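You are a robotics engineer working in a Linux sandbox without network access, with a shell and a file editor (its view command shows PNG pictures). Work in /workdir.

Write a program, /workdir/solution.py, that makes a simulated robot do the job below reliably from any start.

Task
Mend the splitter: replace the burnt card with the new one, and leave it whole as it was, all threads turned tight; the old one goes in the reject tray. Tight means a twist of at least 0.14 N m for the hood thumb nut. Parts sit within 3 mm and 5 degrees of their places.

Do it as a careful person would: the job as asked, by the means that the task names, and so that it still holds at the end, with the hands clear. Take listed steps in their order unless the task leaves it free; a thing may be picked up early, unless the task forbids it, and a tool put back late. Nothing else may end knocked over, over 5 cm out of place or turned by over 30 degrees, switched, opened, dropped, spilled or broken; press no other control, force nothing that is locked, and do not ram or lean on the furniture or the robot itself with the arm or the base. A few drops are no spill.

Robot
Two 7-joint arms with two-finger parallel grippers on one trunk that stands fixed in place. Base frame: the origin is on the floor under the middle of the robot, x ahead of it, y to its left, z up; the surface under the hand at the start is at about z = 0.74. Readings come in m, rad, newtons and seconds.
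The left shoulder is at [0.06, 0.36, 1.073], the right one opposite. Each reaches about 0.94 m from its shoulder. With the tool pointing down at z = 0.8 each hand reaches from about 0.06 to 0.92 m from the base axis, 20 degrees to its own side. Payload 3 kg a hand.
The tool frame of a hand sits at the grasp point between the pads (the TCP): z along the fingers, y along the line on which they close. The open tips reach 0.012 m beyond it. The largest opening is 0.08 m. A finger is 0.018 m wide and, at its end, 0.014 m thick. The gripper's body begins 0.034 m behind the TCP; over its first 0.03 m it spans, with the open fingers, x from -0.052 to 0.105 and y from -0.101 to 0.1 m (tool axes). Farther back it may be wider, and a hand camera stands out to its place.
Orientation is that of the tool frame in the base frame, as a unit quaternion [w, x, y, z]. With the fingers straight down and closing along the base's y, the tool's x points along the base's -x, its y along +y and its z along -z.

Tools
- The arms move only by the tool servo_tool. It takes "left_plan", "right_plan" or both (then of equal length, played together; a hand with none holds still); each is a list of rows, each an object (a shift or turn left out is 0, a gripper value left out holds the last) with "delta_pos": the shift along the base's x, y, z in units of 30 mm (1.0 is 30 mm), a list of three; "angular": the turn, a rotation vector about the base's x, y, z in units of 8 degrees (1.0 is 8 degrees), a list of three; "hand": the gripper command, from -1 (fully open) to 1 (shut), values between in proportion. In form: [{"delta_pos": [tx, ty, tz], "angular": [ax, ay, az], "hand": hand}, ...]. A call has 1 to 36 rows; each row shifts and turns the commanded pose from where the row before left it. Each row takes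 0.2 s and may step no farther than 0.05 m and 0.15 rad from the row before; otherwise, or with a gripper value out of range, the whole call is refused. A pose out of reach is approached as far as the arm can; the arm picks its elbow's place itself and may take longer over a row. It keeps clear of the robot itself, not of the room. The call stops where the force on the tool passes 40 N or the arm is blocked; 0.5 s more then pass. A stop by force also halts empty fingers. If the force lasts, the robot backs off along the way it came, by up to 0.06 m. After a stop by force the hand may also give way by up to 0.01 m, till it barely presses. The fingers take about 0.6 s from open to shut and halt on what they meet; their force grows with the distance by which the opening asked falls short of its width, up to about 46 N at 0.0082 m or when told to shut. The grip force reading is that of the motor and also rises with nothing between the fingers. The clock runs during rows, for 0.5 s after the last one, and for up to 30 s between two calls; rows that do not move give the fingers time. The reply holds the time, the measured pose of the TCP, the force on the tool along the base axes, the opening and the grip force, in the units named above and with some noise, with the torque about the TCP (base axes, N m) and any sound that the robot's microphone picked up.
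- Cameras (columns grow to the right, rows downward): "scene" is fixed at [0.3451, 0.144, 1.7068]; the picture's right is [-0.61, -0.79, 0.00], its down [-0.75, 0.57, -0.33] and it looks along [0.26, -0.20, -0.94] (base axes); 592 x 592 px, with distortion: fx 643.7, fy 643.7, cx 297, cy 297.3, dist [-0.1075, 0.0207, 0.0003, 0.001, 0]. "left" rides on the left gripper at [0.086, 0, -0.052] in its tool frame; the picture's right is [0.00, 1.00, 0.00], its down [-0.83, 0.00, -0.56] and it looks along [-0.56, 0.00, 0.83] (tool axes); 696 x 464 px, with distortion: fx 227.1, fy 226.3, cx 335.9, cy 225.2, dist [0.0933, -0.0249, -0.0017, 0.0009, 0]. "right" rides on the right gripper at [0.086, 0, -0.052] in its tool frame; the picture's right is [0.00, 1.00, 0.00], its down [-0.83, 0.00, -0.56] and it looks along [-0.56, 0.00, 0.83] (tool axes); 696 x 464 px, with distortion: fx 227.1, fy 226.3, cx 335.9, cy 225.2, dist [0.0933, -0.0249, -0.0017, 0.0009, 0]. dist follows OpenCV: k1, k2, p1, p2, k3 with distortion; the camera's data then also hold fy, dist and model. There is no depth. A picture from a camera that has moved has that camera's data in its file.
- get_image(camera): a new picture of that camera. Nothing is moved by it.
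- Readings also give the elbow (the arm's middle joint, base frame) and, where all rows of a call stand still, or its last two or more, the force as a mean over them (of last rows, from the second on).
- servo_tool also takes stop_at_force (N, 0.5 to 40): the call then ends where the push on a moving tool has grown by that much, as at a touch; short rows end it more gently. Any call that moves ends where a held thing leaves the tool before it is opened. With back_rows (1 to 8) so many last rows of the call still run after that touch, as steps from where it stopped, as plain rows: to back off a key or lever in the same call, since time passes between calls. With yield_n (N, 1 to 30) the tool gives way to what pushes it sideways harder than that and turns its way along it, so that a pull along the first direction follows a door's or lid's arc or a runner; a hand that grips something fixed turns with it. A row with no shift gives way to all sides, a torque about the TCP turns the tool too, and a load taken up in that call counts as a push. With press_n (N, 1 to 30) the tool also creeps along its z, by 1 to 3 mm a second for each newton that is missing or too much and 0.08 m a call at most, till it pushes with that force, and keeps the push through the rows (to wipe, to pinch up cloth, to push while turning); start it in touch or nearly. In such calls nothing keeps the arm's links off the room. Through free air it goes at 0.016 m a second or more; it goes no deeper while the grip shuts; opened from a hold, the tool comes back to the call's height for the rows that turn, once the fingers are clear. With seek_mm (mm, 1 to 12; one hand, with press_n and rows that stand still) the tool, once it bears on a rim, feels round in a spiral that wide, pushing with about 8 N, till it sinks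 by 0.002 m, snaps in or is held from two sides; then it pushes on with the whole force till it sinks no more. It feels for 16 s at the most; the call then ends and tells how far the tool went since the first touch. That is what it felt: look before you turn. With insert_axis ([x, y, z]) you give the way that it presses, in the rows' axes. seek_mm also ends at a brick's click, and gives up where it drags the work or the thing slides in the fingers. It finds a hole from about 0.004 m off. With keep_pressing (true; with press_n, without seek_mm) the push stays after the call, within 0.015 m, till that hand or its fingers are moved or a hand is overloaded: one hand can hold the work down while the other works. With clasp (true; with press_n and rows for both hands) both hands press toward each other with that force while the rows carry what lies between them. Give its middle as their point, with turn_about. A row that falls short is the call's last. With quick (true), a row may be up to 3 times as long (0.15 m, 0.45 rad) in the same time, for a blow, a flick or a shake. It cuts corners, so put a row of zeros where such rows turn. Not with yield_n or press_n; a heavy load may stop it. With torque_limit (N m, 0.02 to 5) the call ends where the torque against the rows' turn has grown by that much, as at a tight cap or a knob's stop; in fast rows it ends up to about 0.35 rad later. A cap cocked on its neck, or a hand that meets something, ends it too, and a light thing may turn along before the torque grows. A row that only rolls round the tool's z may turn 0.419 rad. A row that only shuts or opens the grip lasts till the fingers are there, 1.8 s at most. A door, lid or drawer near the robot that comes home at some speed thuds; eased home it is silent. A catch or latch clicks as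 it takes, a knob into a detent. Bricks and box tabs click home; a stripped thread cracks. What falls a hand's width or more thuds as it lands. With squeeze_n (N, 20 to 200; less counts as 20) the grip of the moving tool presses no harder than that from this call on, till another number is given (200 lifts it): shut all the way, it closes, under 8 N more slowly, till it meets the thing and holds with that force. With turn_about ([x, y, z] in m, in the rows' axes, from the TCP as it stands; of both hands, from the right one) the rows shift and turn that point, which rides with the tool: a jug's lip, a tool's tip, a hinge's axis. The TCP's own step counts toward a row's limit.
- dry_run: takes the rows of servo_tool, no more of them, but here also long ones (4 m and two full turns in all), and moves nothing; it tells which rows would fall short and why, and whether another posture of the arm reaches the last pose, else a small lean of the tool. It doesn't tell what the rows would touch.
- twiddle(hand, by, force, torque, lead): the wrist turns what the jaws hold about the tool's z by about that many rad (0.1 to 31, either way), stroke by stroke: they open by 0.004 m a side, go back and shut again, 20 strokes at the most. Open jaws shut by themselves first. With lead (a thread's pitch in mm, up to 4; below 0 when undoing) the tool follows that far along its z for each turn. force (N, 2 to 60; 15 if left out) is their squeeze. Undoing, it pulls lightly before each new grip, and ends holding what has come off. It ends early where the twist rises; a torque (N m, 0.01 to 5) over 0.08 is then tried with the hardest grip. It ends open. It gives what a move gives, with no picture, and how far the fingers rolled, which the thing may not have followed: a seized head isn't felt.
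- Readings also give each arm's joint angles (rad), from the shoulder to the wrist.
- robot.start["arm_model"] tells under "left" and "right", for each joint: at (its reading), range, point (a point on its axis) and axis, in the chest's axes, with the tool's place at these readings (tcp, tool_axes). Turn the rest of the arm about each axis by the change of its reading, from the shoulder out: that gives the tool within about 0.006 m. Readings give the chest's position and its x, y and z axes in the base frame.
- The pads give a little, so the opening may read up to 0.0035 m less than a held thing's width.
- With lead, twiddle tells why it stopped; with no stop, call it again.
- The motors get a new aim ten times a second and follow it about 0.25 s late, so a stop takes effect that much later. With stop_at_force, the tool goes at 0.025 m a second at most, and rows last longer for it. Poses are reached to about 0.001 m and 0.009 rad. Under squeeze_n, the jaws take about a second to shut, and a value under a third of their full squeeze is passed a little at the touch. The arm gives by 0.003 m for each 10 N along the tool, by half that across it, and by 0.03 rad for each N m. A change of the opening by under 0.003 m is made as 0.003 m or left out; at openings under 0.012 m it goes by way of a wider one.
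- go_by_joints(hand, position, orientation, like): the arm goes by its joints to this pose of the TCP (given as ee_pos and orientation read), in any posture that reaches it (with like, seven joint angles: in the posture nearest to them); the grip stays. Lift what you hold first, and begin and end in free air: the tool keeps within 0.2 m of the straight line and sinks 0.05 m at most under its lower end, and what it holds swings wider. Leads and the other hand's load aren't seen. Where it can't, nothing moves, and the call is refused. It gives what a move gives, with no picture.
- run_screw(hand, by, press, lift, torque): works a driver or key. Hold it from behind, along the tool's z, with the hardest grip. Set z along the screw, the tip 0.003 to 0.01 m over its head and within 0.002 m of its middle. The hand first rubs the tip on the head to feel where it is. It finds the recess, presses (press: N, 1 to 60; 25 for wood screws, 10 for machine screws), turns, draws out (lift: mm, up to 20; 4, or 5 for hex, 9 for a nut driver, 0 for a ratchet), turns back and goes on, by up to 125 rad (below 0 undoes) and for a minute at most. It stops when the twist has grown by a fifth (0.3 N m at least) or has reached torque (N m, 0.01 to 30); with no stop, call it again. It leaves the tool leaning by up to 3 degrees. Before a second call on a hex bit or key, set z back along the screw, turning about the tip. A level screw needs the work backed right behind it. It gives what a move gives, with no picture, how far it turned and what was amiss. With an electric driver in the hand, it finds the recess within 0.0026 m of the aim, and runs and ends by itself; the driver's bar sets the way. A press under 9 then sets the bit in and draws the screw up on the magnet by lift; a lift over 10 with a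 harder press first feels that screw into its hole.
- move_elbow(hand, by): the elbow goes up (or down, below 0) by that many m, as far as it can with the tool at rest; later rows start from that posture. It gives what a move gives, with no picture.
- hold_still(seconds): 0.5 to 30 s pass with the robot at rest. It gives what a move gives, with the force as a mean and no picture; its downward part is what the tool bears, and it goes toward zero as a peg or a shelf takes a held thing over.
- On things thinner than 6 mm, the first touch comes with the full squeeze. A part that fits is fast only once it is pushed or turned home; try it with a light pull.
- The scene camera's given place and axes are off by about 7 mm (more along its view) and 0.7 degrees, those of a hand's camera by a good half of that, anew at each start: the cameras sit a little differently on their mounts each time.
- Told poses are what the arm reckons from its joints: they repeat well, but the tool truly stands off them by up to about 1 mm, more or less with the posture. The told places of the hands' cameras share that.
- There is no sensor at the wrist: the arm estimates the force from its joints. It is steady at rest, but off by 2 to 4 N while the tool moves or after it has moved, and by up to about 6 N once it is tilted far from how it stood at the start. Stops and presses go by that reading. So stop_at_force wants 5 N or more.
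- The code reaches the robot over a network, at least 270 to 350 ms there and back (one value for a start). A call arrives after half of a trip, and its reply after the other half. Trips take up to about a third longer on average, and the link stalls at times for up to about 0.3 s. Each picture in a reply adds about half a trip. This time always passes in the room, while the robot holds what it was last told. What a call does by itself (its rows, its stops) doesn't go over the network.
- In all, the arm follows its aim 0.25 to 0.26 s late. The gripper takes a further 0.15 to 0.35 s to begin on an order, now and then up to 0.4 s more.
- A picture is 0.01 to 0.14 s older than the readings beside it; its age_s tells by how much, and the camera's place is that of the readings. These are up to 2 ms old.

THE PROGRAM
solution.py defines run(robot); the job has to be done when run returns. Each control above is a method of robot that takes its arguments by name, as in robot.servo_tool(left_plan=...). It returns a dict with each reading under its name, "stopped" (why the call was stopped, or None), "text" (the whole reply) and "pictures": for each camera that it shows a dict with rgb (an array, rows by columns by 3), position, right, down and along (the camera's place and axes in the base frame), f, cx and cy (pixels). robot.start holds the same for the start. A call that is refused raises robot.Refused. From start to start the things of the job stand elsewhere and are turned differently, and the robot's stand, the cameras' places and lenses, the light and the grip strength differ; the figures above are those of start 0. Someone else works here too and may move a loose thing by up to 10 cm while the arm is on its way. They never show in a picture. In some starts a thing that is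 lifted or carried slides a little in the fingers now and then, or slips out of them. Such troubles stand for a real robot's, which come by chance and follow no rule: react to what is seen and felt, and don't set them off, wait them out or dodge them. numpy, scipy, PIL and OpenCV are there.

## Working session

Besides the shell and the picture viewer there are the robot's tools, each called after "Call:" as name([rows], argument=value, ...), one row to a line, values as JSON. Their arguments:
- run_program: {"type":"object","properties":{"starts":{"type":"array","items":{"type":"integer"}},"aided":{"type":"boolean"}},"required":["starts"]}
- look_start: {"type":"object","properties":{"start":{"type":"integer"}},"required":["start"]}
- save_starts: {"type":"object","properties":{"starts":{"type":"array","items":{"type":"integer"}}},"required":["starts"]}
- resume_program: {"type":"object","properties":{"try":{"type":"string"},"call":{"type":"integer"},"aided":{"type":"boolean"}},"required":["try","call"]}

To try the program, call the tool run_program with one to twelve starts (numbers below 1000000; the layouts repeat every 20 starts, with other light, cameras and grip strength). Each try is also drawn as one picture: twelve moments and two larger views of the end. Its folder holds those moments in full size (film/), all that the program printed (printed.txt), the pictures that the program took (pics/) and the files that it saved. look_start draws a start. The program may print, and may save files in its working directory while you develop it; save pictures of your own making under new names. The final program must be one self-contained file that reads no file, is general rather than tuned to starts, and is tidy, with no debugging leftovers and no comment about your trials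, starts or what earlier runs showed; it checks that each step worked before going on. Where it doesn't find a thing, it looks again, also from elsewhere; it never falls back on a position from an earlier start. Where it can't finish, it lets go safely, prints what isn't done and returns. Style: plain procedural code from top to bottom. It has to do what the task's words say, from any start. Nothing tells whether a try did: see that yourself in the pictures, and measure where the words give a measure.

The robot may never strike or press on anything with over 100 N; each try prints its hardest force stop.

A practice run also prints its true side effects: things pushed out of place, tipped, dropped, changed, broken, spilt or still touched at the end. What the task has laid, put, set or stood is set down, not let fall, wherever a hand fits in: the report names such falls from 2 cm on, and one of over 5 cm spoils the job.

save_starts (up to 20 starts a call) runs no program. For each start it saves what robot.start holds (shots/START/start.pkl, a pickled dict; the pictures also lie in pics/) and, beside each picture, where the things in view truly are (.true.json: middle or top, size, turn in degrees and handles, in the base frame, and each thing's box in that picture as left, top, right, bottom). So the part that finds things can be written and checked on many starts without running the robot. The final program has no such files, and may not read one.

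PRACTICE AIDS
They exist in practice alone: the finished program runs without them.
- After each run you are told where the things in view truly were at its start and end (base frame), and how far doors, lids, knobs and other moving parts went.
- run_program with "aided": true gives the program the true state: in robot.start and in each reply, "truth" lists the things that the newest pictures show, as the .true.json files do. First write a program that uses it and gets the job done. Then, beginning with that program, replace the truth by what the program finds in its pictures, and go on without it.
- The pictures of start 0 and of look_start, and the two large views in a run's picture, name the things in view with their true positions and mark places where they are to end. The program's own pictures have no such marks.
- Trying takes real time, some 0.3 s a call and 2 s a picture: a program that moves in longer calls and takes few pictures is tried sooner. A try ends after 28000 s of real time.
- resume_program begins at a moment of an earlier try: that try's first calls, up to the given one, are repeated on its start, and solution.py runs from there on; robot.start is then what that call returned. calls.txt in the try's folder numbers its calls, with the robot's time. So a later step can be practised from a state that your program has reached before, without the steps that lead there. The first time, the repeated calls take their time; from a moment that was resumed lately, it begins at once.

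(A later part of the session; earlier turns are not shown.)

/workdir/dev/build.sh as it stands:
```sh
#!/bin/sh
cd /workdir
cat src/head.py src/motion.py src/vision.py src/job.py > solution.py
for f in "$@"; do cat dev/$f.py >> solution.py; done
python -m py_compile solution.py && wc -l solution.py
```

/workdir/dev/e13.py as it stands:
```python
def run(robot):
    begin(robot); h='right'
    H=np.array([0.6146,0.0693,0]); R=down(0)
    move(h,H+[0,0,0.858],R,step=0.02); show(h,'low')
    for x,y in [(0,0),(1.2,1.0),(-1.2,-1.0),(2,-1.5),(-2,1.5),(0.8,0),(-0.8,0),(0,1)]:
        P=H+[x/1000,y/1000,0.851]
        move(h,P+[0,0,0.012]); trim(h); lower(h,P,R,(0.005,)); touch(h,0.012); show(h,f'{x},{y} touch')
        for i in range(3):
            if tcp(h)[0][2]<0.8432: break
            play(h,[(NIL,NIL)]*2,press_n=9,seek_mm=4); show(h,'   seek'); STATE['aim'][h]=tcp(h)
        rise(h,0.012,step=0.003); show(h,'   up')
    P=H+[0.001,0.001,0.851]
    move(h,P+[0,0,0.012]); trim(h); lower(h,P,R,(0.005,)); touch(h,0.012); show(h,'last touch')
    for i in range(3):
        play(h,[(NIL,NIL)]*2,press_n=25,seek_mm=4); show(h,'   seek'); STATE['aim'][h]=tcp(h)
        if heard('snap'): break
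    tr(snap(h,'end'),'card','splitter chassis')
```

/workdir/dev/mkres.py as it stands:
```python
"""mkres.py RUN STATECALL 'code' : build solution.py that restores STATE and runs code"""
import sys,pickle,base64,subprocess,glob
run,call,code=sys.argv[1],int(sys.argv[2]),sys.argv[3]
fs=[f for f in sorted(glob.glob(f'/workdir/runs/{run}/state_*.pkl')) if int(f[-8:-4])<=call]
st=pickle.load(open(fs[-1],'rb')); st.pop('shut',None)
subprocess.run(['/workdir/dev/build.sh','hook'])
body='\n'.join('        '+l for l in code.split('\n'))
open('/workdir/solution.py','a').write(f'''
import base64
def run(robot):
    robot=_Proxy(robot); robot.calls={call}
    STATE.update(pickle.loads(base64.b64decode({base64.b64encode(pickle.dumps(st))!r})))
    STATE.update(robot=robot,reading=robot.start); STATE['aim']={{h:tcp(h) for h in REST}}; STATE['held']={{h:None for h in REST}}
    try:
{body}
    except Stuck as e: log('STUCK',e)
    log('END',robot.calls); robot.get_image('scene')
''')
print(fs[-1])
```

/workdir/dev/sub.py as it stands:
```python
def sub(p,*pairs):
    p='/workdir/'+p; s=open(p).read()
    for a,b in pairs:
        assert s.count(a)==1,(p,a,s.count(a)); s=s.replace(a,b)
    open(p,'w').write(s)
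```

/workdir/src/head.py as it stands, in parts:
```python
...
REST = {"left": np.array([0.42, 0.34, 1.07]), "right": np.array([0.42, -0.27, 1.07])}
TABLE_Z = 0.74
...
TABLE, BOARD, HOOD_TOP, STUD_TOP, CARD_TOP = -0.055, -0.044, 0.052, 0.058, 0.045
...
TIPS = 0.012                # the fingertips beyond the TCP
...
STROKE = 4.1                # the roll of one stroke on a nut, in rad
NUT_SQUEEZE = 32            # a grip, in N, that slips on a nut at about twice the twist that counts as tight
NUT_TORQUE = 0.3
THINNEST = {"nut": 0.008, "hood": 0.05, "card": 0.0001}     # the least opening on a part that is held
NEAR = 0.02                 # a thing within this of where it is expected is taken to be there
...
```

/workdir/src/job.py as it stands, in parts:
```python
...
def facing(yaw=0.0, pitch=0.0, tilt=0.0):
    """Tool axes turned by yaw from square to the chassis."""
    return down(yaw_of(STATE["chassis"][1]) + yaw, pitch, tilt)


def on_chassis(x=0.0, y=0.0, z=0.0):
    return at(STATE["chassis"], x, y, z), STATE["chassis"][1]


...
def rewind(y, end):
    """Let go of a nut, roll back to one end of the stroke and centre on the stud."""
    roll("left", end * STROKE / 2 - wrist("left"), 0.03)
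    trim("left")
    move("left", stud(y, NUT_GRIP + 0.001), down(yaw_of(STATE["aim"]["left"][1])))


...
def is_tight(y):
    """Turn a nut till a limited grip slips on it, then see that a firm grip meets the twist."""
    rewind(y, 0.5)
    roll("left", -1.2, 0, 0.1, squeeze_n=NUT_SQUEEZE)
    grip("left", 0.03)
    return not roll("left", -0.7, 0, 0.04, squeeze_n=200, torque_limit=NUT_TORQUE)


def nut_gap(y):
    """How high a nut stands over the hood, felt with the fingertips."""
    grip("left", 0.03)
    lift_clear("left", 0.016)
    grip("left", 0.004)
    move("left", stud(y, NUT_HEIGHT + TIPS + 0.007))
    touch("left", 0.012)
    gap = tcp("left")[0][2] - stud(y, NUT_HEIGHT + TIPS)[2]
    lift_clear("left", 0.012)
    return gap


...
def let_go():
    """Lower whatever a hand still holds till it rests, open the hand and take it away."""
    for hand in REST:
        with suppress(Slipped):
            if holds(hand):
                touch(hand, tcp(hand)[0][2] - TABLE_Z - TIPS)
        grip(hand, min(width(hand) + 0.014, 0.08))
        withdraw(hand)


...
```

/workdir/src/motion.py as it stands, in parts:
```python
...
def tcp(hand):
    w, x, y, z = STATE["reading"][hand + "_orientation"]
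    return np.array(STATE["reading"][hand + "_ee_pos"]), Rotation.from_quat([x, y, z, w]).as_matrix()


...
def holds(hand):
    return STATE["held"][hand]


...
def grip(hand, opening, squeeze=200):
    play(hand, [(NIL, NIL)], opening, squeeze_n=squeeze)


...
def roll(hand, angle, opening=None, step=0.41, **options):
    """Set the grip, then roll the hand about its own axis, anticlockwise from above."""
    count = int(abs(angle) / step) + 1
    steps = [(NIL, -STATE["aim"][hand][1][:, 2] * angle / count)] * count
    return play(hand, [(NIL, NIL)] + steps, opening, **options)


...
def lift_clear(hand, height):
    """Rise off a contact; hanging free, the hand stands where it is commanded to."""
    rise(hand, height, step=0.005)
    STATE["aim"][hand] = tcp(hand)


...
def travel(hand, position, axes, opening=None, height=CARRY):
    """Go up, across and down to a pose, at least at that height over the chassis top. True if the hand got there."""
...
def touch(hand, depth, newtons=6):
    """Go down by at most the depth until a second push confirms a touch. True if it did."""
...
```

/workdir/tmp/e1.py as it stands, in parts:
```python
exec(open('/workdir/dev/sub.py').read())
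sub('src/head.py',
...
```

```bash
cd /workdir; cut -c1-150 runs/019_start0/log.txt | grep -E "free|grip|undo|do |EV" | sed 's/np.float64//g'
```

```text
 841.5  free 0.028 [(-8.0, 0.852)]
 843.6  = grip left -> None l p=[616.1 123.9 861.6]r[  0.1   0.1 -89.8] F=[0.6, -1.6, 1.0] Mz=0.07 w=0.0189 g=46.1
 849.4  grip 0.088 [(-8.0, 0.852)]
 857.3  undo -86.3 0.088 [(-8.0, 0.852)] heard: pop
 864.9  undo -82.3 0.02 [(-4.0, 0.852)] heard: pop
 872.6  undo -78.1 0.035 [(0.0, 0.852)] heard: pop
 880.3  undo -74.2 0.132 [(3.0, 0.852)] heard: pop
 888.1  undo -70.0 0.05 [(7.0, 0.852)] heard: pop
 895.9  undo -66.1 -0.105 [(11.0, 0.852)] heard: pop
 903.7  undo -62.1 -0.105 [(15.0, 0.852)] heard: pop
 911.6  undo -57.8 -0.042 [(19.0, 0.852)] heard: pop
 919.5  undo -53.9 -0.032 [(23.0, 0.852)] heard: pop
 927.2  undo -49.8 -0.02 [(27.0, 0.852)] heard: pop
 935.0  undo -45.8 -0.082 [(31.0, 0.852)] heard: pop
 943.1  undo -41.8 -0.1 [(35.0, 0.852)] heard: pop
 951.0  undo -37.8 -0.062 [(39.0, 0.852)] heard: pop
 958.8  undo -33.7 -0.042 [(43.0, 0.852)] heard: pop
 966.5  undo -29.8 -0.023 [(47.0, 0.852)] heard: pop
 974.2  undo -25.8 -0.032 [(51.0, 0.852)] heard: pop
 982.2  do -29.5 -0.032 [(47.0, 0.852)] heard: pop
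 989.9  do -33.7 0.04 [(43.0, 0.852)] heard: pop
 997.7  do -37.8 0.04 [(39.0, 0.852)] heard: pop
1005.5  do -41.8 -0.05 [(35.0, 0.852)] heard: pop
1013.4  do -45.8 0.015 [(31.0, 0.852)] heard: pop
1021.1  do -49.8 -0.012 [(27.0, 0.852)] heard: pop
1029.0  do -53.9 -0.04 [(23.0, 0.852)] heard: pop
1036.8  do -57.6 0.035 [(19.0, 0.852)] heard: pop
1044.4  do -61.6 0.022 [(15.0, 0.852)] heard: pop
1052.3  do -65.7 -0.012 [(11.0, 0.852)] heard: pop
1060.3  do -69.5 0.02 [(7.0, 0.852)] heard: pop
1067.9  do -73.7 -0.012 [(3.0, 0.852)] heard: pop
1075.7  do -77.5 0.015 [(-1.0, 0.852)] heard: pop
1083.6  do -81.2 0.055 [(-4.0, 0.852)] heard: pop
1091.5  do -85.5 0.042 [(-8.0, 0.852)] heard: pop
1099.2  do -89.1 0.08 [(-10.0, 0.852)] heard: pop
1106.9  do -93.4 0.007 [(-13.0, 0.852)] heard: pop
1114.6  do -97.1 -0.022 [(-15.0, 0.852)] heard: pop
1122.5  do -101.3 -0.01 [(-16.0, 0.852)] heard: pop
1130.4  do -105.3 -0.032 [(-16.0, 0.852)] heard: pop
1138.1  do -109.6 -0.128 [(-16.0, 0.852)] heard: pop
1146.2  do -113.5 -0.095 [(-16.0, 0.852)] heard: pop
1148.1  = grip left 0.0300 -> None l p=[615.7 123.8 861.7]r[   0.1    0.3 -113.8] F=[-1.1, 0.5, -1.1] Mz=-0.05 w=0.0299 g=0.0
1154.1  free -0.028 [(-16.0, 0.852)]
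```

```bash
cd /workdir; grep -il "twist\|twiddle\|torque" runs/*/log.txt runs/*/printed.txt runs/*/calls.txt | head -20; ls dev; grep -ih "twist\|rolled" runs/00*/log.txt runs/01[0-5]*/log.txt runs/00*/printed.txt | cut -c1-420 | head -20
```

```text
runs/013_start0/log.txt
runs/014_start0/log.txt
runs/018_start0/log.txt
runs/010_start0/printed.txt
runs/003_start0/calls.txt
runs/004_start0/calls.txt
runs/005_start0/calls.txt
runs/007_start0/calls.txt
runs/008_start0/calls.txt
runs/008_start1/calls.txt
runs/008_start12/calls.txt
runs/008_start13/calls.txt
runs/008_start17/calls.txt
runs/008_start4/calls.txt
runs/010_start0/calls.txt
runs/013_start0/calls.txt
runs/014_start0/calls.txt
base.py
build.sh
e1.py
e10.py
e11.py
e12.py
e13.py
e2.py
e3.py
e4.py
e5.py
e6.py
e7.py
e8.py
e9.py
geo.py
head.py
hook.py
mkres.py
mont.py
sub.py
tools.py
vt.py
[start] t=443.8 p=[614.7 125.8 860.8] aim=[0. 0. 0.] rv=[   0.1   -0.  -138.1] F=[-0.2, -0.2, 0.1] Mz=-0.08 w=0.0306 ['fingers rolled: 6.213', 'strokes: 5', 'stopped: the twist at the wrist rose to the torque asked for']
[tw 0.14] t=574.4 p=[614.5 125.7 861.2] aim=[0. 0. 0.] rv=[-0.1  0.2 57.2] F=[-1.1, 0.1, 0.9] Mz=0.07 w=0.0311 ['fingers rolled: 1.012', 'strokes: 2', 'stopped: the twist at the wrist rose to the torque asked for']
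    from [72.0] to [27.0] the twist at the wrist rose to the torque asked for
[tw 0.2] t=617.8 p=[614.6 126.4 861.8] aim=[0. 0. 0.] rv=[   0.3    0.1 -115.9] F=[-0.4, 0.1, 0.6] Mz=0.04 w=0.0304 ['fingers rolled: 6.004', 'strokes: 5']
[tw 0.3] t=650.8 p=[614.3 125.7 861.8] aim=[0. 0. 0.] rv=[ -0.1  -0.1 -94.8] F=[-0.6, -0.1, 0.2] Mz=-0.04 w=0.0301 ['fingers rolled: 6.004', 'strokes: 3']
[tw 0.45] t=681.0 p=[614.2 126.6 861.2] aim=[0. 0. 0.] rv=[ -0.3   0.1 -95.5] F=[-0.7, 0.2, 0.0] Mz=-0.11 w=0.0301 ['fingers rolled: 6.004', 'strokes: 3']
   TEXT: ['fingers rolled: -14.486', 'strokes: 6'] [('stopped', None), ('fingers rolled', -14.486), ('strokes', 6)]
   TEXT: ['fingers rolled: -15.708', 'strokes: 6'] [('stopped', None), ('fingers rolled', -15.708), ('strokes', 6)]
   TEXT: ['fingers rolled: -6.283', 'strokes: 3', 'stopped: it has come off its thread and is still held'] [('stopped', 'it has come off its thread and is still held'), ('fingers rolled', -6.283), ('strokes', 3)]
   TEXT: ['stops so far: 1, the hardest at 40 N', 'fingers rolled: -17.453', 'strokes: 7']
   TEXT: ['stops so far: 1, the hardest at 40 N', 'fingers rolled: -15.533', 'strokes: 6']
   TEXT: ['stops so far: 1, the hardest at 40 N', 'fingers rolled: -3.142', 'strokes: 2', 'stopped: it has come off its thread and is still held']
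[tw] t=87.8 p=[615.1 125.7 863.4] rv=[ -0.8   0.4 110.5] F=[-1.0, 1.1, 0.6] Mz=0.06 w=0.0315 g=0.1 ['fingers rolled: -16.057', 'strokes: 6']
[tw] t=162.4 p=[615.  126.3 866.3] rv=[-1.100e+00  1.000e-01  1.109e+02] F=[-0.8, -0.1, 0.9] Mz=-0.04 w=0.0313 g=0.1 ['fingers rolled: -15.708', 'strokes: 6']
[tw] t=180.5 p=[615.4 126.5 871.1] rv=[-1.300e+00  1.000e-01  1.112e+02] F=[-1.4, -0.4, 0.1] Mz=0.0 w=0.0191 g=16.8 ['fingers rolled: -3.142', 'strokes: 2', 'stopped: it has come off its thread and is still held']
[tw] t=200.3 p=[560.2 216.2 870.7] rv=[ -2.7   1.9 151.6] F=[-0.5, 1.2, 1.2] Mz=-0.01 w=0.0 g=35.7 ['fingers rolled: 0.0', 'strokes: 0', 'stopped: the jaws are shut, and hold nothing']
[tw] t=85.7 p=[664.7 176.5 863.8] rv=[ 1.000e-01 -4.000e-01  1.104e+02] F=[0.9, 1.5, -0.8] Mz=0.02 w=0.0315 g=0.1 ['fingers rolled: -16.057', 'strokes: 6']
[tw] t=159.5 p=[665.1 176.2 866.2] rv=[  0.    0.  110.7] F=[0.6, 1.3, 0.6] Mz=0.06 w=0.0315 g=0.1 ['fingers rolled: -15.708', 'strokes: 6']
[tw] t=177.5 p=[665.2 177.2 872.2] rv=[1.000e-01 0.000e+00 1.108e+02] F=[0.5, 1.5, -1.1] Mz=0.12 w=0.0192 g=16.6 ['fingers rolled: -3.142', 'strokes: 2', 'stopped: it has come off its thread and is still held']
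[tw] t=196.3 p=[610.5 265.5 871.1] rv=[ -1.6   2.2 155.2] F=[1.4, 1.0, -1.4] Mz=-0.05 w=0.0 g=30.4 ['fingers rolled: 0.0', 'strokes: 0', 'stopped: the jaws are shut, and hold nothing']grep: runs/00*/log.txt: No such file or directory
```

```bash
cd /workdir; cut -c1-200 runs/013_start0/log.txt | tail -42; echo; cut -c1-200 runs/014_start0/log.txt | tail -50
```

```text
[do] t=489.9 p=[614.7 126.2 861.1] aim=[ 0.1 -0.3 -0.5] rv=[ 0.  -0.1 32.9] F=[-2.0, -0.2, 1.3] Mz=0.03 w=0.0186 
[do] t=492.3 p=[614.7 126.2 861.1] aim=[ 0.1 -0.3 -0.5] rv=[ 0.1  0.  29. ] F=[0.7, 0.4, 0.3] Mz=0.09 w=0.0186 
[do] t=494.6 p=[614.7 126.2 861.1] aim=[ 0.1 -0.3 -0.5] rv=[-0.1  0.  24.7] F=[0.7, 0.5, 0.3] Mz=0.09 w=0.0186 
[do] t=497.0 p=[614.8 126.2 861.1] aim=[ 0.  -0.3 -0.5] rv=[-0.1  0.  21. ] F=[-0.5, 0.0, 0.0] Mz=0.01 w=0.0186 
     T hood thumb nut [0.615, 0.126, 0.852] 9.0 0 [0.847, 0.858]
     T hood thumb nut [0.555, 0.31, 0.756] 113.0 0 [0.751, 0.762]
[do] t=500.0 p=[614.8 126.2 861.1] aim=[ 0.  -0.3 -0.5] rv=[ 0.1  0.  17. ] F=[0.0, -0.7, 0.5] Mz=-0.01 w=0.0189 
[do] t=502.4 p=[614.9 126.2 861.1] aim=[-0.1 -0.3 -0.5] rv=[ 0.  -0.1 13. ] F=[-0.3, 1.2, 0.6] Mz=0.03 w=0.0189 
[do] t=504.8 p=[615.1 126.3 861.1] aim=[-0.3 -0.4 -0.5] rv=[-0.1 -0.1  8.9] F=[0.3, -0.3, 1.1] Mz=0.03 w=0.0189 
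[do] t=507.2 p=[615.1 126.2 861. ] aim=[-0.3 -0.3 -0.4] rv=[0.  0.  4.8] F=[-1.3, -1.3, 0.2] Mz=-0.05 w=0.0189 
     T hood thumb nut [0.615, 0.126, 0.852] 0.0 0 [0.847, 0.858]
     T hood thumb nut [0.555, 0.31, 0.756] 113.0 0 [0.751, 0.762]
[do] t=510.1 p=[615.3 126.2 861. ] aim=[-0.5 -0.3 -0.4] rv=[0.  0.  0.7] F=[-0.6, 0.1, 0.1] Mz=-0.02 w=0.0189 
[do] t=512.5 p=[615.3 126.2 861. ] aim=[-0.5 -0.3 -0.4] rv=[ 0.   0.  -3.4] F=[-0.9, -0.2, 0.4] Mz=0.03 w=0.0189 
[do] t=514.9 p=[615.3 126.2 861. ] aim=[-0.5 -0.3 -0.4] rv=[ 0.   0.  -7.3] F=[-1.5, 0.5, 1.8] Mz=-0.03 w=0.0189 
[do] t=517.3 p=[615.4 126.1 861. ] aim=[-0.6 -0.2 -0.4] rv=[  0.   -0.1 -11.3] F=[0.8, -0.7, 0.2] Mz=0.0 w=0.0189 
     T hood thumb nut [0.615, 0.126, 0.852] 0.0 0 [0.847, 0.858]
     T hood thumb nut [0.555, 0.31, 0.756] 113.0 0 [0.751, 0.762]
[do] t=520.2 p=[614.9 126.2 861. ] aim=[-0.1 -0.3 -0.4] rv=[  0.   -0.1 -15.2] F=[-2.2, 0.3, 1.0] Mz=-0.03 w=0.0186 
[do] t=522.6 p=[615.  126.1 861. ] aim=[-0.2 -0.2 -0.4] rv=[  0.   -0.1 -19.1] F=[-0.4, 0.6, -0.1] Mz=-0.08 w=0.0186 
[do] t=525.0 p=[615.  126.1 861. ] aim=[-0.2 -0.2 -0.4] rv=[  0.   -0.1 -23.1] F=[-0.6, 0.6, -0.6] Mz=-0.02 w=0.0184 
[do] t=527.3 p=[615.1 126.1 861. ] aim=[-0.3 -0.2 -0.4] rv=[  0.   -0.1 -27.1] F=[-2.3, 0.4, 0.4] Mz=0.01 w=0.0186 
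     T hood thumb nut [0.615, 0.126, 0.852] -1.0 0 [0.847, 0.858]
     T hood thumb nut [0.555, 0.31, 0.756] 113.0 0 [0.751, 0.762]
[do] t=530.3 p=[615.1 126.1 861. ] aim=[-0.3 -0.2 -0.4] rv=[  0.1  -0.1 -31.2] F=[-3.0, -0.3, 0.1] Mz=-0.09 w=0.0186 
[do] t=532.7 p=[615.1 126.  860.9] aim=[-0.3 -0.1 -0.3] rv=[  0.   -0.1 -35.2] F=[0.1, -0.2, -0.5] Mz=0.15 w=0.0189 
[do] t=535.1 p=[615.  126.  860.9] aim=[-0.2 -0.1 -0.3] rv=[  0.    0.  -39.2] F=[-1.6, 1.1, 1.6] Mz=0.2 w=0.0189 
[do] t=537.4 p=[615.  126.1 860.9] aim=[-0.2 -0.2 -0.3] rv=[  0.    0.  -43.2] F=[-1.9, 1.2, 1.0] Mz=0.16 w=0.0189 
     T hood thumb nut [0.615, 0.126, 0.852] -2.0 0 [0.847, 0.858]
     T hood thumb nut [0.555, 0.31, 0.756] 113.0 0 [0.751, 0.762]
[do] t=540.5 p=[615.  126.  860.9] aim=[-0.2 -0.1 -0.3] rv=[  0.    0.  -47.2] F=[-1.0, -0.4, 0.1] Mz=0.03 w=0.0189 
[do] t=543.0 p=[615.  126.1 860.9] aim=[-0.2 -0.2 -0.3] rv=[ -0.1   0.  -51.3] F=[-0.8, -0.2, -0.7] Mz=0.04 w=0.0189 
[do] t=545.3 p=[615.  125.9 860.9] aim=[-0.2  0.  -0.3] rv=[  0.   -0.1 -55.5] F=[0.8, -0.1, 0.0] Mz=0.04 w=0.0189 
[do] t=547.7 p=[615.  126.  860.9] aim=[-0.2 -0.1 -0.3] rv=[ -0.1  -0.1 -59.3] F=[-0.5, -0.1, -0.4] Mz=-0.03 w=0.0189 
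     T hood thumb nut [0.615, 0.126, 0.852] -3.0 0 [0.847, 0.858]
     T hood thumb nut [0.555, 0.31, 0.756] 113.0 0 [0.751, 0.762]
[do] t=550.6 p=[614.9 126.  860.9] aim=[-0.1 -0.1 -0.3] rv=[ -0.1  -0.1 -63.3] F=[-2.6, 1.3, 1.9] Mz=-0.04 w=0.0186 
[do] t=553.0 p=[615.  125.9 860.9] aim=[-0.2  0.  -0.3] rv=[  0.   -0.1 -67.2] F=[1.1, -0.4, 1.5] Mz=0.04 w=0.0186 
[do] t=555.3 p=[614.9 126.1 860.9] aim=[-0.1 -0.2 -0.3] rv=[  0.   -0.1 -71.3] F=[-0.2, -0.1, 0.2] Mz=-0.04 w=0.0184 
[do] t=557.7 p=[614.9 126.  860.9] aim=[-0.1 -0.1 -0.3] rv=[ -0.1  -0.1 -75.2] F=[-1.3, -0.1, 0.6] Mz=-0.03 w=0.0186 
     T hood thumb nut [0.615, 0.126, 0.852] -4.0 0 [0.847, 0.858]
     T hood thumb nut [0.555, 0.31, 0.756] 113.0 0 [0.751, 0.762]

[grip] t=450.8 p=[614.7 126.  860.3] aim=[ 0.1 -0.1  0.3] rv=[0.  0.2 0. ] F=[1.8, -0.8, 1.2] Mz=0.02 w=0.0186 
[lim 0.1] t=461.8 p=[614.8 126.  860.3] aim=[0. 0. 0.] rv=[0.  0.1 6.1] F=[-0.5, -0.6, -0.7] Mz=-0.14 w=0.0186 ['stopped in row 18 (left hand): the torque grew by the amount asked; the commanded pose 
    from [66.0] to [27.0]
[lim 0.15] t=475.1 p=[614.8 126.  860.4] aim=[0. 0. 0.] rv=[ 0.   0.1 -7.1] F=[-1.8, -0.1, 0.6] Mz=-0.11 w=0.0184 ['stopped in row 24 (left hand): the torque grew by the amount asked; the commanded po
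    from [73.0] to [20.0]
[lim 0.2] t=487.7 p=[614.9 126.  860.4] aim=[0. 0. 0.] rv=[0.  0.  8.5] F=[-2.3, 0.8, 0.8] Mz=0.12 w=0.0186 ['stopped in row 17 (left hand): the torque grew by the amount asked; the commanded pose is 
    from [66.0] to [29.0]
[lim 0.25] t=502.4 p=[615.  125.9 860.6] aim=[0. 0. 0.] rv=[  0.2   0.  -15.9] F=[0.2, 1.5, -0.3] Mz=-0.19 w=0.0186 ['stopped in row 28 (left hand): the torque grew by the amount asked; the commanded 
    from [74.0] to [14.0]
[lim 0.3] t=514.8 p=[614.8 126.  860.5] aim=[0. 0. 0.] rv=[-0.2  0.1 10.2] F=[-1.4, 1.0, 0.0] Mz=-0.1 w=0.0186 ['stopped in row 18 (left hand): the torque grew by the amount asked; the commanded pose 
    from [60.0] to [24.0]
[lim 0.4] t=530.9 p=[614.8 125.9 860.4] aim=[0. 0. 0.] rv=[  0.   -0.1 -24.2] F=[-0.5, -0.2, 0.7] Mz=-0.13 w=0.0186 ['stopped in row 32 (left hand): the torque grew by the amount asked; the commanded 
    from [70.0] to [8.0]
[lim 0.6] t=547.3 p=[615.2 125.7 860.5] aim=[-0.4  0.2  0.1] rv=[  0.   -0.1 -30.9] F=[0.2, 0.1, 0.7] Mz=0.22 w=0.0189 
    from [54.0] to [3.0]
[tw 0.14] t=574.4 p=[614.5 125.7 861.2] aim=[0. 0. 0.] rv=[-0.1  0.2 57.2] F=[-1.1, 0.1, 0.9] Mz=0.07 w=0.0311 ['fingers rolled: 1.012', 'strokes: 2', 'stopped: the twist at the wrist rose to the torq
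    from [72.0] to [27.0] the twist at the wrist rose to the torque asked for
[tw 0.2] t=617.8 p=[614.6 126.4 861.8] aim=[0. 0. 0.] rv=[   0.3    0.1 -115.9] F=[-0.4, 0.1, 0.6] Mz=0.04 w=0.0304 ['fingers rolled: 6.004', 'strokes: 5']
    from [95.0] to [17.0] None
[tw 0.3] t=650.8 p=[614.3 125.7 861.8] aim=[0. 0. 0.] rv=[ -0.1  -0.1 -94.8] F=[-0.6, -0.1, 0.2] Mz=-0.04 w=0.0301 ['fingers rolled: 6.004', 'strokes: 3']
    from [86.0] to [17.0] None
[tw 0.45] t=681.0 p=[614.2 126.6 861.2] aim=[0. 0. 0.] rv=[ -0.3   0.1 -95.5] F=[-0.7, 0.2, 0.0] Mz=-0.11 w=0.0301 ['fingers rolled: 6.004', 'strokes: 3']
    from [86.0] to [17.0] None
```

```bash
cd /workdir; grep -n "twiddle" dev/e13.py | cut -c1-200; for d in runs/017_*; do echo -n "$d "; grep -m1 "< undo_nut" $d/log.txt | sed 's/.*w=/w=/'; done; python dev/mkres.py 018_start0 402 "def ny():
    t=STATE['robot'].r.get_image(camera='right')['truth']
    return [(round(float(x['yaw']),1),x['centre'][2]) for x in t if 'nut' in x['name'] and 'centre' in x and x['centre'][1]>0.1]
y=STUD_Y
STATE['sounds']=''
travel('right',on_chassis(-0.1,-0.2,0.1)[0],facing(QUARTER*0.7,-0.4))
sight_chassis('left')
travel('left', stud(y, NUT_GRIP + 0.025), facing(-QUARTER), 0.034)
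lower('left', stud(y, NUT_GRIP + 0.001), facing(-QUARTER), (0.014,))
for sq in (20,26,32,38,200):
    rewind(y,-0.3); roll('left',1.0,0,squeeze_n=200); a=ny()
    rewind(y,1); roll('left',-1.9,0,0.06,squeeze_n=sq); log('RES slow',sq,STATE['reading']['left_grasp_force'],a,ny(),STATE['sounds'])
for lim in (0.15,0.2,0.25,0.3,0.35,0.4,0.45,0.5,0.6):
    rewind(y,1); grip('left',0); ok=roll('left',-1.0,None,0.05,squeeze_n=200,torque_limit=lim); log('RES lim',lim,ok,ny(),STATE['sounds'])
for i in range(6):
    rewind(y,1); roll('left',-STROKE,0,squeeze_n=200); log('RES fast',ny(),STATE['sounds'],STATE['chassis'][0])
rewind(y,-0.8); roll('left',2.0,0,squeeze_n=200)
for lim in (0.06,0.09,0.12,0.15,0.2):
    rewind(y,-0.8); grip('left',0); ok=roll('left',0.6,None,0.05,squeeze_n=200,torque_limit=lim); log('RES free lim',lim,ok,ny(),STATE['sounds'])
"
```

```text
runs/017_start0 w=0.0191 g=46.1
runs/017_start1 w=0.0192 g=43.7
runs/017_start12 w=0.019 g=50.1
runs/017_start13 w=0.0191 g=45.2
runs/017_start14 w=0.0188 g=47.2
runs/017_start15 w=0.0189 g=50.3
runs/017_start17 w=0.0187 g=52.8
runs/017_start19 w=0.0189 g=44.9
runs/017_start2 w=0.0188 g=45.4
runs/017_start4 w=0.0189 g=38.6
runs/017_start5 w=0.019 g=51.7
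runs/017_start6 w=0.019 g=48.0
1066 solution.py
/workdir/runs/018_start0/state_0356.pkl
```

Call:
resume_program(try="018_start0", call=402, aided=true)

```text
start 0: the program ran to its end; ended at 1107 s after 147 calls; force stops 0; side effects: vs nut0 is still touched; picture: runs/020_start0/film.png
truly, at the start (base frame, m): card hood middle [0.615, 0.07, 0.821], turned -90.0 degrees; card middle [0.58, -0.093, 0.777], turned -90.0 degrees; hood thumb nut middle [0.615, 0.126, 0.852], turned -90.0 degrees; hood thumb nut middle [0.615, 0.014, 0.852], turned -90.0 degrees; reject tray top [0.655, -0.185, 0.755], turned -90.0 degrees; splitter chassis middle [0.613, 0.07, 0.802], turned -90.0 degrees; reject tray middle [0.655, -0.185, 0.762], turned -90.0 degrees; repair board middle [0.625, 0.07, 0.751], turned -90.0 degrees
truly, at the end (base frame, m): card hood middle [0.617, 0.069, 0.821], turned -90.0 degrees; hood thumb nut middle [0.617, 0.125, 0.853], turned 177.0 degrees; hood thumb nut middle [0.617, 0.013, 0.852], turned -8.0 degrees; burnt card middle [0.66, -0.186, 0.759], turned -179.0 degrees; reject tray top [0.656, -0.186, 0.755], turned -90.0 degrees; splitter chassis middle [0.615, 0.069, 0.802], turned -90.0 degrees; repair board middle [0.626, 0.069, 0.751], turned -90.0 degrees; reject tray middle [0.656, -0.186, 0.762], turned -90.0 degrees; splitter leaflet middle [0.864, 0.023, 0.873], turned -86.0 degrees
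```

```bash
cd /workdir; grep RES runs/020_start0/log.txt | cut -c1-150; grep -n "force" dev/e1[0-3].py | grep -i "twid" | cut -c1-220
```

```text
 853.4  RES slow 20 18.6 [(49.0, 0.852)] [(4.0, 0.852)] 
 871.6  RES slow 26 27.3 [(61.0, 0.852)] [(-3.0, 0.852)] 
 890.3  RES slow 32 27.3 [(54.0, 0.852)] [(-5.0, 0.852)] 
 909.3  RES slow 38 35.9 [(52.0, 0.852)] [(-10.0, 0.852)] 
 926.3  RES slow 200 45.7 [(47.0, 0.852)] [(-16.0, 0.852)] 
 933.3  RES lim 0.15 False [(-16.0, 0.852)] 
 939.5  RES lim 0.2 False [(-16.0, 0.852)] 
 945.8  RES lim 0.25 False [(-16.0, 0.852)] 
 952.0  RES lim 0.3 False [(-16.0, 0.852)] 
 958.4  RES lim 0.35 False [(-16.0, 0.852)] 
 964.9  RES lim 0.4 False [(-16.0, 0.852)] 
 977.7  RES lim 0.45 True [(-19.0, 0.852)] 
 990.9  RES lim 0.5 True [(-21.0, 0.852)] 
1004.5  RES lim 0.6 True [(-24.0, 0.852)] 
1012.7  RES fast [(-25.0, 0.852)]  [0.62 0.07 0.79]
1021.6  RES fast [(-25.0, 0.852)]  [0.62 0.07 0.79]
1030.9  RES fast [(-26.0, 0.852)]  [0.62 0.07 0.79]
1040.5  RES fast [(-27.0, 0.852)]  [0.62 0.07 0.79]
1049.7  RES fast [(-28.0, 0.852)]  [0.62 0.07 0.79]
1059.3  RES fast [(-28.0, 0.852)]  [0.62 0.07 0.79]
1074.2  RES free lim 0.06 True [(73.0, 0.852)] 
1081.3  RES free lim 0.09 False [(79.0, 0.853)] 
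1089.5  RES free lim 0.12 False [(109.0, 0.853)] 
1097.7  RES free lim 0.15 True [(143.0, 0.853)] 
1105.9  RES free lim 0.2 True [(177.0, 0.853)] 
dev/e12.py:14:        r=STATE['reading']=robot.twiddle(hand=h,by=6,force=20,torque=tq,lead=1.0); STATE['aim'][h]=tcp(h); show(h,f'tw {tq}'); log('    from',a,'to',ny(h),r['stopped'])
```

```bash
cd /workdir; cat > tmp/e2.py <<'EOF'
exec(open('/workdir/dev/sub.py').read())
sub('src/head.py',
('''NUT_SQUEEZE = 32            # a grip, in N, that slips on a nut at about twice the twist that counts as tight
NUT_TORQUE = 0.3
''','''NUT_SQUEEZE = 32            # a grip, in N, that slips on a nut before its thread can come to harm
NUT_TORQUE = 0.25           # the 0.14 N m that count as tight, plus the error of the reading
'''))
sub('src/job.py',
('''    """Turn a nut till a limited grip slips on it, then see that a firm grip meets the twist."""
    rewind(y, 0.5)
    roll("left", -1.2, 0, 0.1, squeeze_n=NUT_SQUEEZE)
    grip("left", 0.03)
    return not roll("left", -0.7, 0, 0.04, squeeze_n=200, torque_limit=NUT_TORQUE)
''','''    """Turn a nut slowly with a firm grip, a little past the twist. True if it meets that twist twice running."""
    rewind(y, 0.5)
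    for _ in range(2):
        grip("left", 0)
        if roll("left", -0.9, step=0.05, torque_limit=NUT_TORQUE):
            return False
        roll("left", -0.15, step=0.05)
        grip("left", 0.03)
    return True
'''),
('''    grip("left", 0.03)
    lift_clear("left", 0.016)
    grip("left", 0.004)''','''    lift_clear("left", 0.016)
    grip("left", 0.004)'''),
('''    """Lower whatever a hand still holds till it rests, open the hand and take it away."""
    for hand in REST:
        with suppress(Slipped):
            if holds(hand):
                touch(hand, tcp(hand)[0][2] - TABLE_Z - TIPS)
''','''    """Set whatever a hand still holds down in front of the board, open the hand and take it away."""
    for hand, y in (("left", 0.2), ("right", -0.2)):
        with suppress(Slipped):
            if holds(hand):
                travel(hand, on_chassis(-0.16, y, TABLE + 0.07)[0], facing())
                touch(hand, 0.07)
'''))
EOF
python tmp/e2.py; dev/build.sh hook
```

```text
1070 solution.py
```

Call:
run_program(starts=[1,4,17,23,27,28,29,30,31,36,38,45], aided=true)

```text
start 1: the program ran to its end; ended at 845 s after 422 calls; force stops 0; side effects: none; picture: runs/021_start1/film.png
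truly, at the start (base frame, m): card hood middle [0.665, 0.12, 0.821], turned -90.0 degrees; card middle [0.63, -0.043, 0.777], turned -90.0 degrees; hood thumb nut middle [0.665, 0.176, 0.852], turned -90.0 degrees; hood thumb nut middle [0.665, 0.064, 0.852], turned -90.0 degrees; reject tray top [0.627, -0.141, 0.755], turned -129.0 degrees; reject tray middle [0.627, -0.141, 0.762], turned -129.0 degrees; splitter chassis middle [0.663, 0.12, 0.802], turned -90.0 degrees; repair board middle [0.675, 0.12, 0.751], turned -90.0 degrees
truly, at the end (base frame, m): card hood middle [0.665, 0.12, 0.821], turned -91.0 degrees; hood thumb nut middle [0.665, 0.176, 0.852], turned -20.0 degrees; hood thumb nut middle [0.662, 0.064, 0.852], turned -28.0 degrees; burnt card middle [0.633, -0.141, 0.759], turned -175.0 degrees; reject tray top [0.628, -0.14, 0.755], turned -129.0 degrees; reject tray middle [0.628, -0.14, 0.762], turned -129.0 degrees; splitter chassis middle [0.662, 0.12, 0.802], turned -91.0 degrees
The splitter is mended.

start 4: the program ran to its end; ended at 853 s after 425 calls; force stops 0; side effects: none; picture: runs/021_start4/film.png
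truly, at the start (base frame, m): card hood middle [0.615, 0.12, 0.821], turned -90.0 degrees; card middle [0.58, -0.043, 0.777], turned -90.0 degrees; hood thumb nut middle [0.615, 0.176, 0.852], turned -90.0 degrees; hood thumb nut middle [0.615, 0.064, 0.852], turned -90.0 degrees; reject tray top [0.572, -0.122, 0.755], turned -157.0 degrees; reject tray middle [0.572, -0.122, 0.762], turned -157.0 degrees; splitter chassis middle [0.613, 0.12, 0.802], turned -90.0 degrees; repair board middle [0.625, 0.12, 0.751], turned -90.0 degrees; splitter leaflet middle [0.866, 0.146, 0.873], turned -89.0 degrees
truly, at the end (base frame, m): card hood middle [0.616, 0.121, 0.821], turned -90.0 degrees; hood thumb nut middle [0.616, 0.176, 0.852], turned -14.0 degrees; hood thumb nut middle [0.616, 0.064, 0.852], turned -21.0 degrees; burnt card middle [0.577, -0.122, 0.759], turned -178.0 degrees; reject tray top [0.573, -0.122, 0.755], turned -157.0 degrees; reject tray middle [0.573, -0.122, 0.762], turned -157.0 degrees; splitter chassis middle [0.614, 0.12, 0.802], turned -90.0 degrees; repair board middle [0.626, 0.12, 0.751], turned -90.0 degrees
The splitter is mended.

start 17: the program ran to its end; ended at 850 s after 427 calls; force stops 0; side effects: none; picture: runs/021_start17/film.png
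truly, at the start (base frame, m): card hood middle [0.665, 0.07, 0.821], turned -90.0 degrees; card middle [0.63, -0.093, 0.777], turned -90.0 degrees; hood thumb nut middle [0.665, 0.126, 0.852], turned -90.0 degrees; hood thumb nut middle [0.665, 0.014, 0.852], turned -90.0 degrees; reject tray top [0.598, -0.163, 0.755], turned 179.0 degrees; reject tray middle [0.598, -0.163, 0.762], turned 179.0 degrees; splitter chassis middle [0.663, 0.07, 0.802], turned -90.0 degrees; repair board middle [0.675, 0.07, 0.751], turned -90.0 degrees; splitter leaflet middle [0.918, 0.097, 0.873], turned -95.0 degrees
truly, at the end (base frame, m): card hood middle [0.665, 0.07, 0.821], turned -89.0 degrees; hood thumb nut middle [0.664, 0.125, 0.852], turned -23.0 degrees; hood thumb nut middle [0.665, 0.013, 0.852], turned 6.0 degrees; burnt card middle [0.605, -0.164, 0.759], turned -179.0 degrees; reject tray top [0.598, -0.164, 0.755], turned 179.0 degrees; reject tray middle [0.598, -0.164, 0.762], turned 179.0 degrees
The splitter is mended.

start 23: the program ran to its end; ended at 830 s after 421 calls; force stops 0; side effects: none; picture: runs/021_start23/film.png
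truly, at the start (base frame, m): card hood middle [0.615, 0.12, 0.821], turned -90.0 degrees; card middle [0.58, -0.043, 0.777], turned -90.0 degrees; hood thumb nut middle [0.615, 0.176, 0.852], turned -90.0 degrees; hood thumb nut middle [0.615, 0.064, 0.852], turned -90.0 degrees; reject tray top [0.655, -0.135, 0.755], turned -90.0 degrees; splitter chassis middle [0.613, 0.12, 0.802], turned -90.0 degrees; reject tray middle [0.655, -0.135, 0.762], turned -90.0 degrees; repair board middle [0.625, 0.12, 0.751], turned -90.0 degrees
truly, at the end (base frame, m): card hood middle [0.615, 0.119, 0.821], turned -90.0 degrees; hood thumb nut middle [0.614, 0.175, 0.852], turned -18.0 degrees; hood thumb nut middle [0.614, 0.063, 0.852], turned -19.0 degrees; burnt card middle [0.66, -0.136, 0.759], turned -179.0 degrees; reject tray top [0.655, -0.136, 0.755], turned -90.0 degrees; reject tray middle [0.655, -0.136, 0.762], turned -90.0 degrees; splitter chassis middle [0.613, 0.119, 0.802], turned -90.0 degrees; repair board middle [0.625, 0.119, 0.751], turned -90.0 degrees
The splitter is mended.

start 27: the program ran to its end; ended at 824 s after 426 calls; force stops 0; side effects: none; picture: runs/021_start27/film.png
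truly, at the start (base frame, m): card hood middle [0.665, 0.12, 0.821], turned -90.0 degrees; card middle [0.63, -0.043, 0.777], turned -90.0 degrees; hood thumb nut middle [0.665, 0.176, 0.852], turned -90.0 degrees; hood thumb nut middle [0.665, 0.064, 0.852], turned -90.0 degrees; reject tray top [0.705, -0.135, 0.755], turned -90.0 degrees; splitter chassis middle [0.663, 0.12, 0.802], turned -90.0 degrees; repair board middle [0.675, 0.12, 0.751], turned -90.0 degrees; reject tray middle [0.705, -0.135, 0.762], turned -90.0 degrees; splitter leaflet middle [0.905, 0.102, 0.873], turned -89.0 degrees
truly, at the end (base frame, m): card hood middle [0.666, 0.121, 0.821], turned -90.0 degrees; hood thumb nut middle [0.666, 0.176, 0.852], turned -8.0 degrees; hood thumb nut middle [0.665, 0.064, 0.852], turned -12.0 degrees; burnt card middle [0.71, -0.135, 0.759], turned -178.0 degrees; reject tray top [0.706, -0.135, 0.755], turned -90.0 degrees; splitter chassis middle [0.664, 0.12, 0.802], turned -90.0 degrees; reject tray middle [0.706, -0.135, 0.762], turned -90.0 degrees
The splitter is mended.

start 28: the program ran to its end; ended at 814 s after 415 calls; force stops 0; side effects: none; picture: runs/021_start28/film.png
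truly, at the start (base frame, m): card hood middle [0.615, 0.12, 0.821], turned -90.0 degrees; card middle [0.58, -0.043, 0.777], turned -90.0 degrees; hood thumb nut middle [0.615, 0.176, 0.852], turned -90.0 degrees; hood thumb nut middle [0.615, 0.064, 0.852], turned -90.0 degrees; reject tray top [0.655, -0.135, 0.755], turned -90.0 degrees; reject tray middle [0.655, -0.135, 0.762], turned -90.0 degrees; splitter chassis middle [0.613, 0.12, 0.802], turned -90.0 degrees; repair board middle [0.625, 0.12, 0.751], turned -90.0 degrees; splitter leaflet middle [0.863, 0.182, 0.873], turned -95.0 degrees
truly, at the end (base frame, m): card hood middle [0.614, 0.12, 0.821], turned -90.0 degrees; hood thumb nut middle [0.613, 0.176, 0.852], turned -37.0 degrees; hood thumb nut middle [0.614, 0.064, 0.852], turned -19.0 degrees; burnt card middle [0.659, -0.135, 0.759], turned -179.0 degrees; reject tray top [0.655, -0.135, 0.755], turned -90.0 degrees; reject tray middle [0.655, -0.135, 0.762], turned -90.0 degrees; splitter chassis middle [0.612, 0.12, 0.802], turned -90.0 degrees; repair board middle [0.625, 0.12, 0.751], turned -90.0 degrees
The splitter is mended.

start 29: the program ran to its end; ended at 818 s after 410 calls; force stops 0; side effects: none; picture: runs/021_start29/film.png
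truly, at the start (base frame, m): card hood middle [0.615, 0.12, 0.821], turned -90.0 degrees; card middle [0.58, -0.043, 0.777], turned -90.0 degrees; hood thumb nut middle [0.615, 0.176, 0.852], turned -90.0 degrees; hood thumb nut middle [0.615, 0.064, 0.852], turned -90.0 degrees; reject tray top [0.655, -0.135, 0.755], turned -90.0 degrees; reject tray middle [0.655, -0.135, 0.762], turned -90.0 degrees; splitter chassis middle [0.613, 0.12, 0.802], turned -90.0 degrees; repair board middle [0.625, 0.12, 0.751], turned -90.0 degrees; splitter leaflet middle [0.863, 0.183, 0.873], turned -85.0 degrees
truly, at the end (base frame, m): card hood middle [0.616, 0.118, 0.821], turned -90.0 degrees; hood thumb nut middle [0.616, 0.175, 0.852], turned -18.0 degrees; hood thumb nut middle [0.616, 0.063, 0.852], turned -21.0 degrees; burnt card middle [0.66, -0.136, 0.759], turned -180.0 degrees; reject tray top [0.656, -0.136, 0.755], turned -90.0 degrees; reject tray middle [0.656, -0.136, 0.762], turned -90.0 degrees; splitter chassis middle [0.614, 0.119, 0.802], turned -90.0 degrees; repair board middle [0.626, 0.119, 0.751], turned -90.0 degrees
The splitter is mended.

start 30: the program ran to its end; ended at 868 s after 436 calls; force stops 0; side effects: none; picture: runs/021_start30/film.png
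truly, at the start (base frame, m): card hood middle [0.615, 0.12, 0.821], turned -90.0 degrees; card middle [0.58, -0.043, 0.777], turned -90.0 degrees; hood thumb nut middle [0.615, 0.176, 0.852], turned -90.0 degrees; hood thumb nut middle [0.615, 0.064, 0.852], turned -90.0 degrees; reject tray top [0.655, -0.135, 0.755], turned -90.0 degrees; splitter chassis middle [0.613, 0.12, 0.802], turned -90.0 degrees; reject tray middle [0.655, -0.135, 0.762], turned -90.0 degrees; repair board middle [0.625, 0.12, 0.751], turned -90.0 degrees; splitter leaflet middle [0.847, 0.111, 0.873], turned -89.0 degrees
truly, at the end (base frame, m): card hood middle [0.617, 0.118, 0.821], turned -90.0 degrees; hood thumb nut middle [0.616, 0.175, 0.852], turned -11.0 degrees; hood thumb nut middle [0.616, 0.063, 0.852], turned -19.0 degrees; burnt card middle [0.663, -0.137, 0.759], turned -178.0 degrees; reject tray top [0.656, -0.136, 0.755], turned -90.0 degrees; reject tray middle [0.656, -0.136, 0.762], turned -90.0 degrees; splitter chassis middle [0.615, 0.119, 0.802], turned -90.0 degrees; repair board middle [0.626, 0.119, 0.751], turned -90.0 degrees
The splitter is mended.

start 31: the program ran to its end; ended at 860 s after 433 calls; force stops 0; side effects: none; picture: runs/021_start31/film.png
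truly, at the start (base frame, m): card hood middle [0.615, 0.12, 0.821], turned -90.0 degrees; card middle [0.58, -0.043, 0.777], turned -90.0 degrees; hood thumb nut middle [0.615, 0.176, 0.852], turned -90.0 degrees; hood thumb nut middle [0.615, 0.064, 0.852], turned -90.0 degrees; reject tray top [0.655, -0.135, 0.755], turned -90.0 degrees; reject tray middle [0.655, -0.135, 0.762], turned -90.0 degrees; splitter chassis middle [0.613, 0.12, 0.802], turned -90.0 degrees; repair board middle [0.625, 0.12, 0.751], turned -90.0 degrees; splitter leaflet middle [0.864, 0.122, 0.873], turned -95.0 degrees
truly, at the end (base frame, m): card hood middle [0.615, 0.12, 0.821], turned -90.0 degrees; hood thumb nut middle [0.615, 0.175, 0.852], turned -20.0 degrees; hood thumb nut middle [0.614, 0.063, 0.852], turned -28.0 degrees; burnt card middle [0.66, -0.134, 0.759], turned -179.0 degrees; reject tray top [0.655, -0.136, 0.755], turned -90.0 degrees; reject tray middle [0.655, -0.136, 0.762], turned -90.0 degrees; splitter chassis middle [0.613, 0.119, 0.802], turned -90.0 degrees; repair board middle [0.625, 0.119, 0.751], turned -90.0 degrees
The splitter is mended.

start 36: the program ran to its end; ended at 807 s after 420 calls; force stops 0; side effects: none; picture: runs/021_start36/film.png
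truly, at the start (base frame, m): card hood middle [0.615, 0.12, 0.821], turned -90.0 degrees; card middle [0.58, -0.043, 0.777], turned -90.0 degrees; hood thumb nut middle [0.615, 0.176, 0.852], turned -90.0 degrees; hood thumb nut middle [0.615, 0.064, 0.852], turned -90.0 degrees; reject tray top [0.655, -0.135, 0.755], turned -90.0 degrees; reject tray middle [0.655, -0.135, 0.762], turned -90.0 degrees; splitter chassis middle [0.613, 0.12, 0.802], turned -90.0 degrees; repair board middle [0.625, 0.12, 0.751], turned -90.0 degrees; notebook middle [0.95, -0.37, 0.746], turned -98.0 degrees
truly, at the end (base frame, m): card hood middle [0.615, 0.123, 0.821], turned -90.0 degrees; hood thumb nut middle [0.615, 0.178, 0.852], turned -8.0 degrees; hood thumb nut middle [0.615, 0.066, 0.852], turned -14.0 degrees; burnt card middle [0.661, -0.134, 0.759], turned -179.0 degrees; reject tray top [0.656, -0.134, 0.755], turned -90.0 degrees; reject tray middle [0.656, -0.134, 0.762], turned -90.0 degrees; splitter chassis middle [0.613, 0.122, 0.802], turned -90.0 degrees; repair board middle [0.625, 0.121, 0.751], turned -90.0 degrees
The splitter is mended.

start 38: the program ran to its end; ended at 802 s after 410 calls; force stops 0; side effects: none; picture: runs/021_start38/film.png
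truly, at the start (base frame, m): card hood middle [0.615, 0.12, 0.821], turned -90.0 degrees; card middle [0.58, -0.043, 0.777], turned -90.0 degrees; hood thumb nut middle [0.615, 0.176, 0.852], turned -90.0 degrees; hood thumb nut middle [0.615, 0.064, 0.852], turned -90.0 degrees; reject tray top [0.655, -0.135, 0.755], turned -90.0 degrees; splitter chassis middle [0.613, 0.12, 0.802], turned -90.0 degrees; repair board middle [0.625, 0.12, 0.751], turned -90.0 degrees; reject tray middle [0.655, -0.135, 0.762], turned -90.0 degrees
truly, at the end (base frame, m): card hood middle [0.616, 0.121, 0.821], turned -91.0 degrees; hood thumb nut middle [0.616, 0.176, 0.852], turned -14.0 degrees; hood thumb nut middle [0.615, 0.064, 0.852], turned 1.0 degrees; burnt card middle [0.659, -0.134, 0.759], turned -179.0 degrees; reject tray top [0.656, -0.134, 0.755], turned -90.0 degrees; reject tray middle [0.656, -0.134, 0.762], turned -90.0 degrees; splitter chassis middle [0.614, 0.12, 0.802], turned -91.0 degrees; repair board middle [0.626, 0.121, 0.751], turned -90.0 degrees
The splitter is mended.

start 45: the program ran to its end; ended at 877 s after 430 calls; force stops 0; side effects: none; picture: runs/021_start45/film.png
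truly, at the start (base frame, m): card hood middle [0.615, 0.07, 0.821], turned -90.0 degrees; card middle [0.58, -0.093, 0.777], turned -90.0 degrees; hood thumb nut middle [0.615, 0.126, 0.852], turned -90.0 degrees; hood thumb nut middle [0.615, 0.014, 0.852], turned -90.0 degrees; reject tray top [0.574, -0.162, 0.755], turned 178.0 degrees; reject tray middle [0.574, -0.162, 0.762], turned 178.0 degrees; splitter chassis middle [0.613, 0.07, 0.802], turned -90.0 degrees; repair board middle [0.625, 0.07, 0.751], turned -90.0 degrees; splitter leaflet middle [0.862, 0.094, 0.873], turned -85.0 degrees
truly, at the end (base frame, m): card hood middle [0.615, 0.07, 0.821], turned -90.0 degrees; hood thumb nut middle [0.615, 0.126, 0.852], turned -16.0 degrees; hood thumb nut middle [0.615, 0.014, 0.852], turned 26.0 degrees; burnt card middle [0.579, -0.163, 0.759], turned -178.0 degrees; reject tray top [0.574, -0.162, 0.755], turned 178.0 degrees; reject tray middle [0.574, -0.162, 0.762], turned 178.0 degrees; splitter chassis middle [0.613, 0.07, 0.802], turned -90.0 degrees
The splitter is mended.
```

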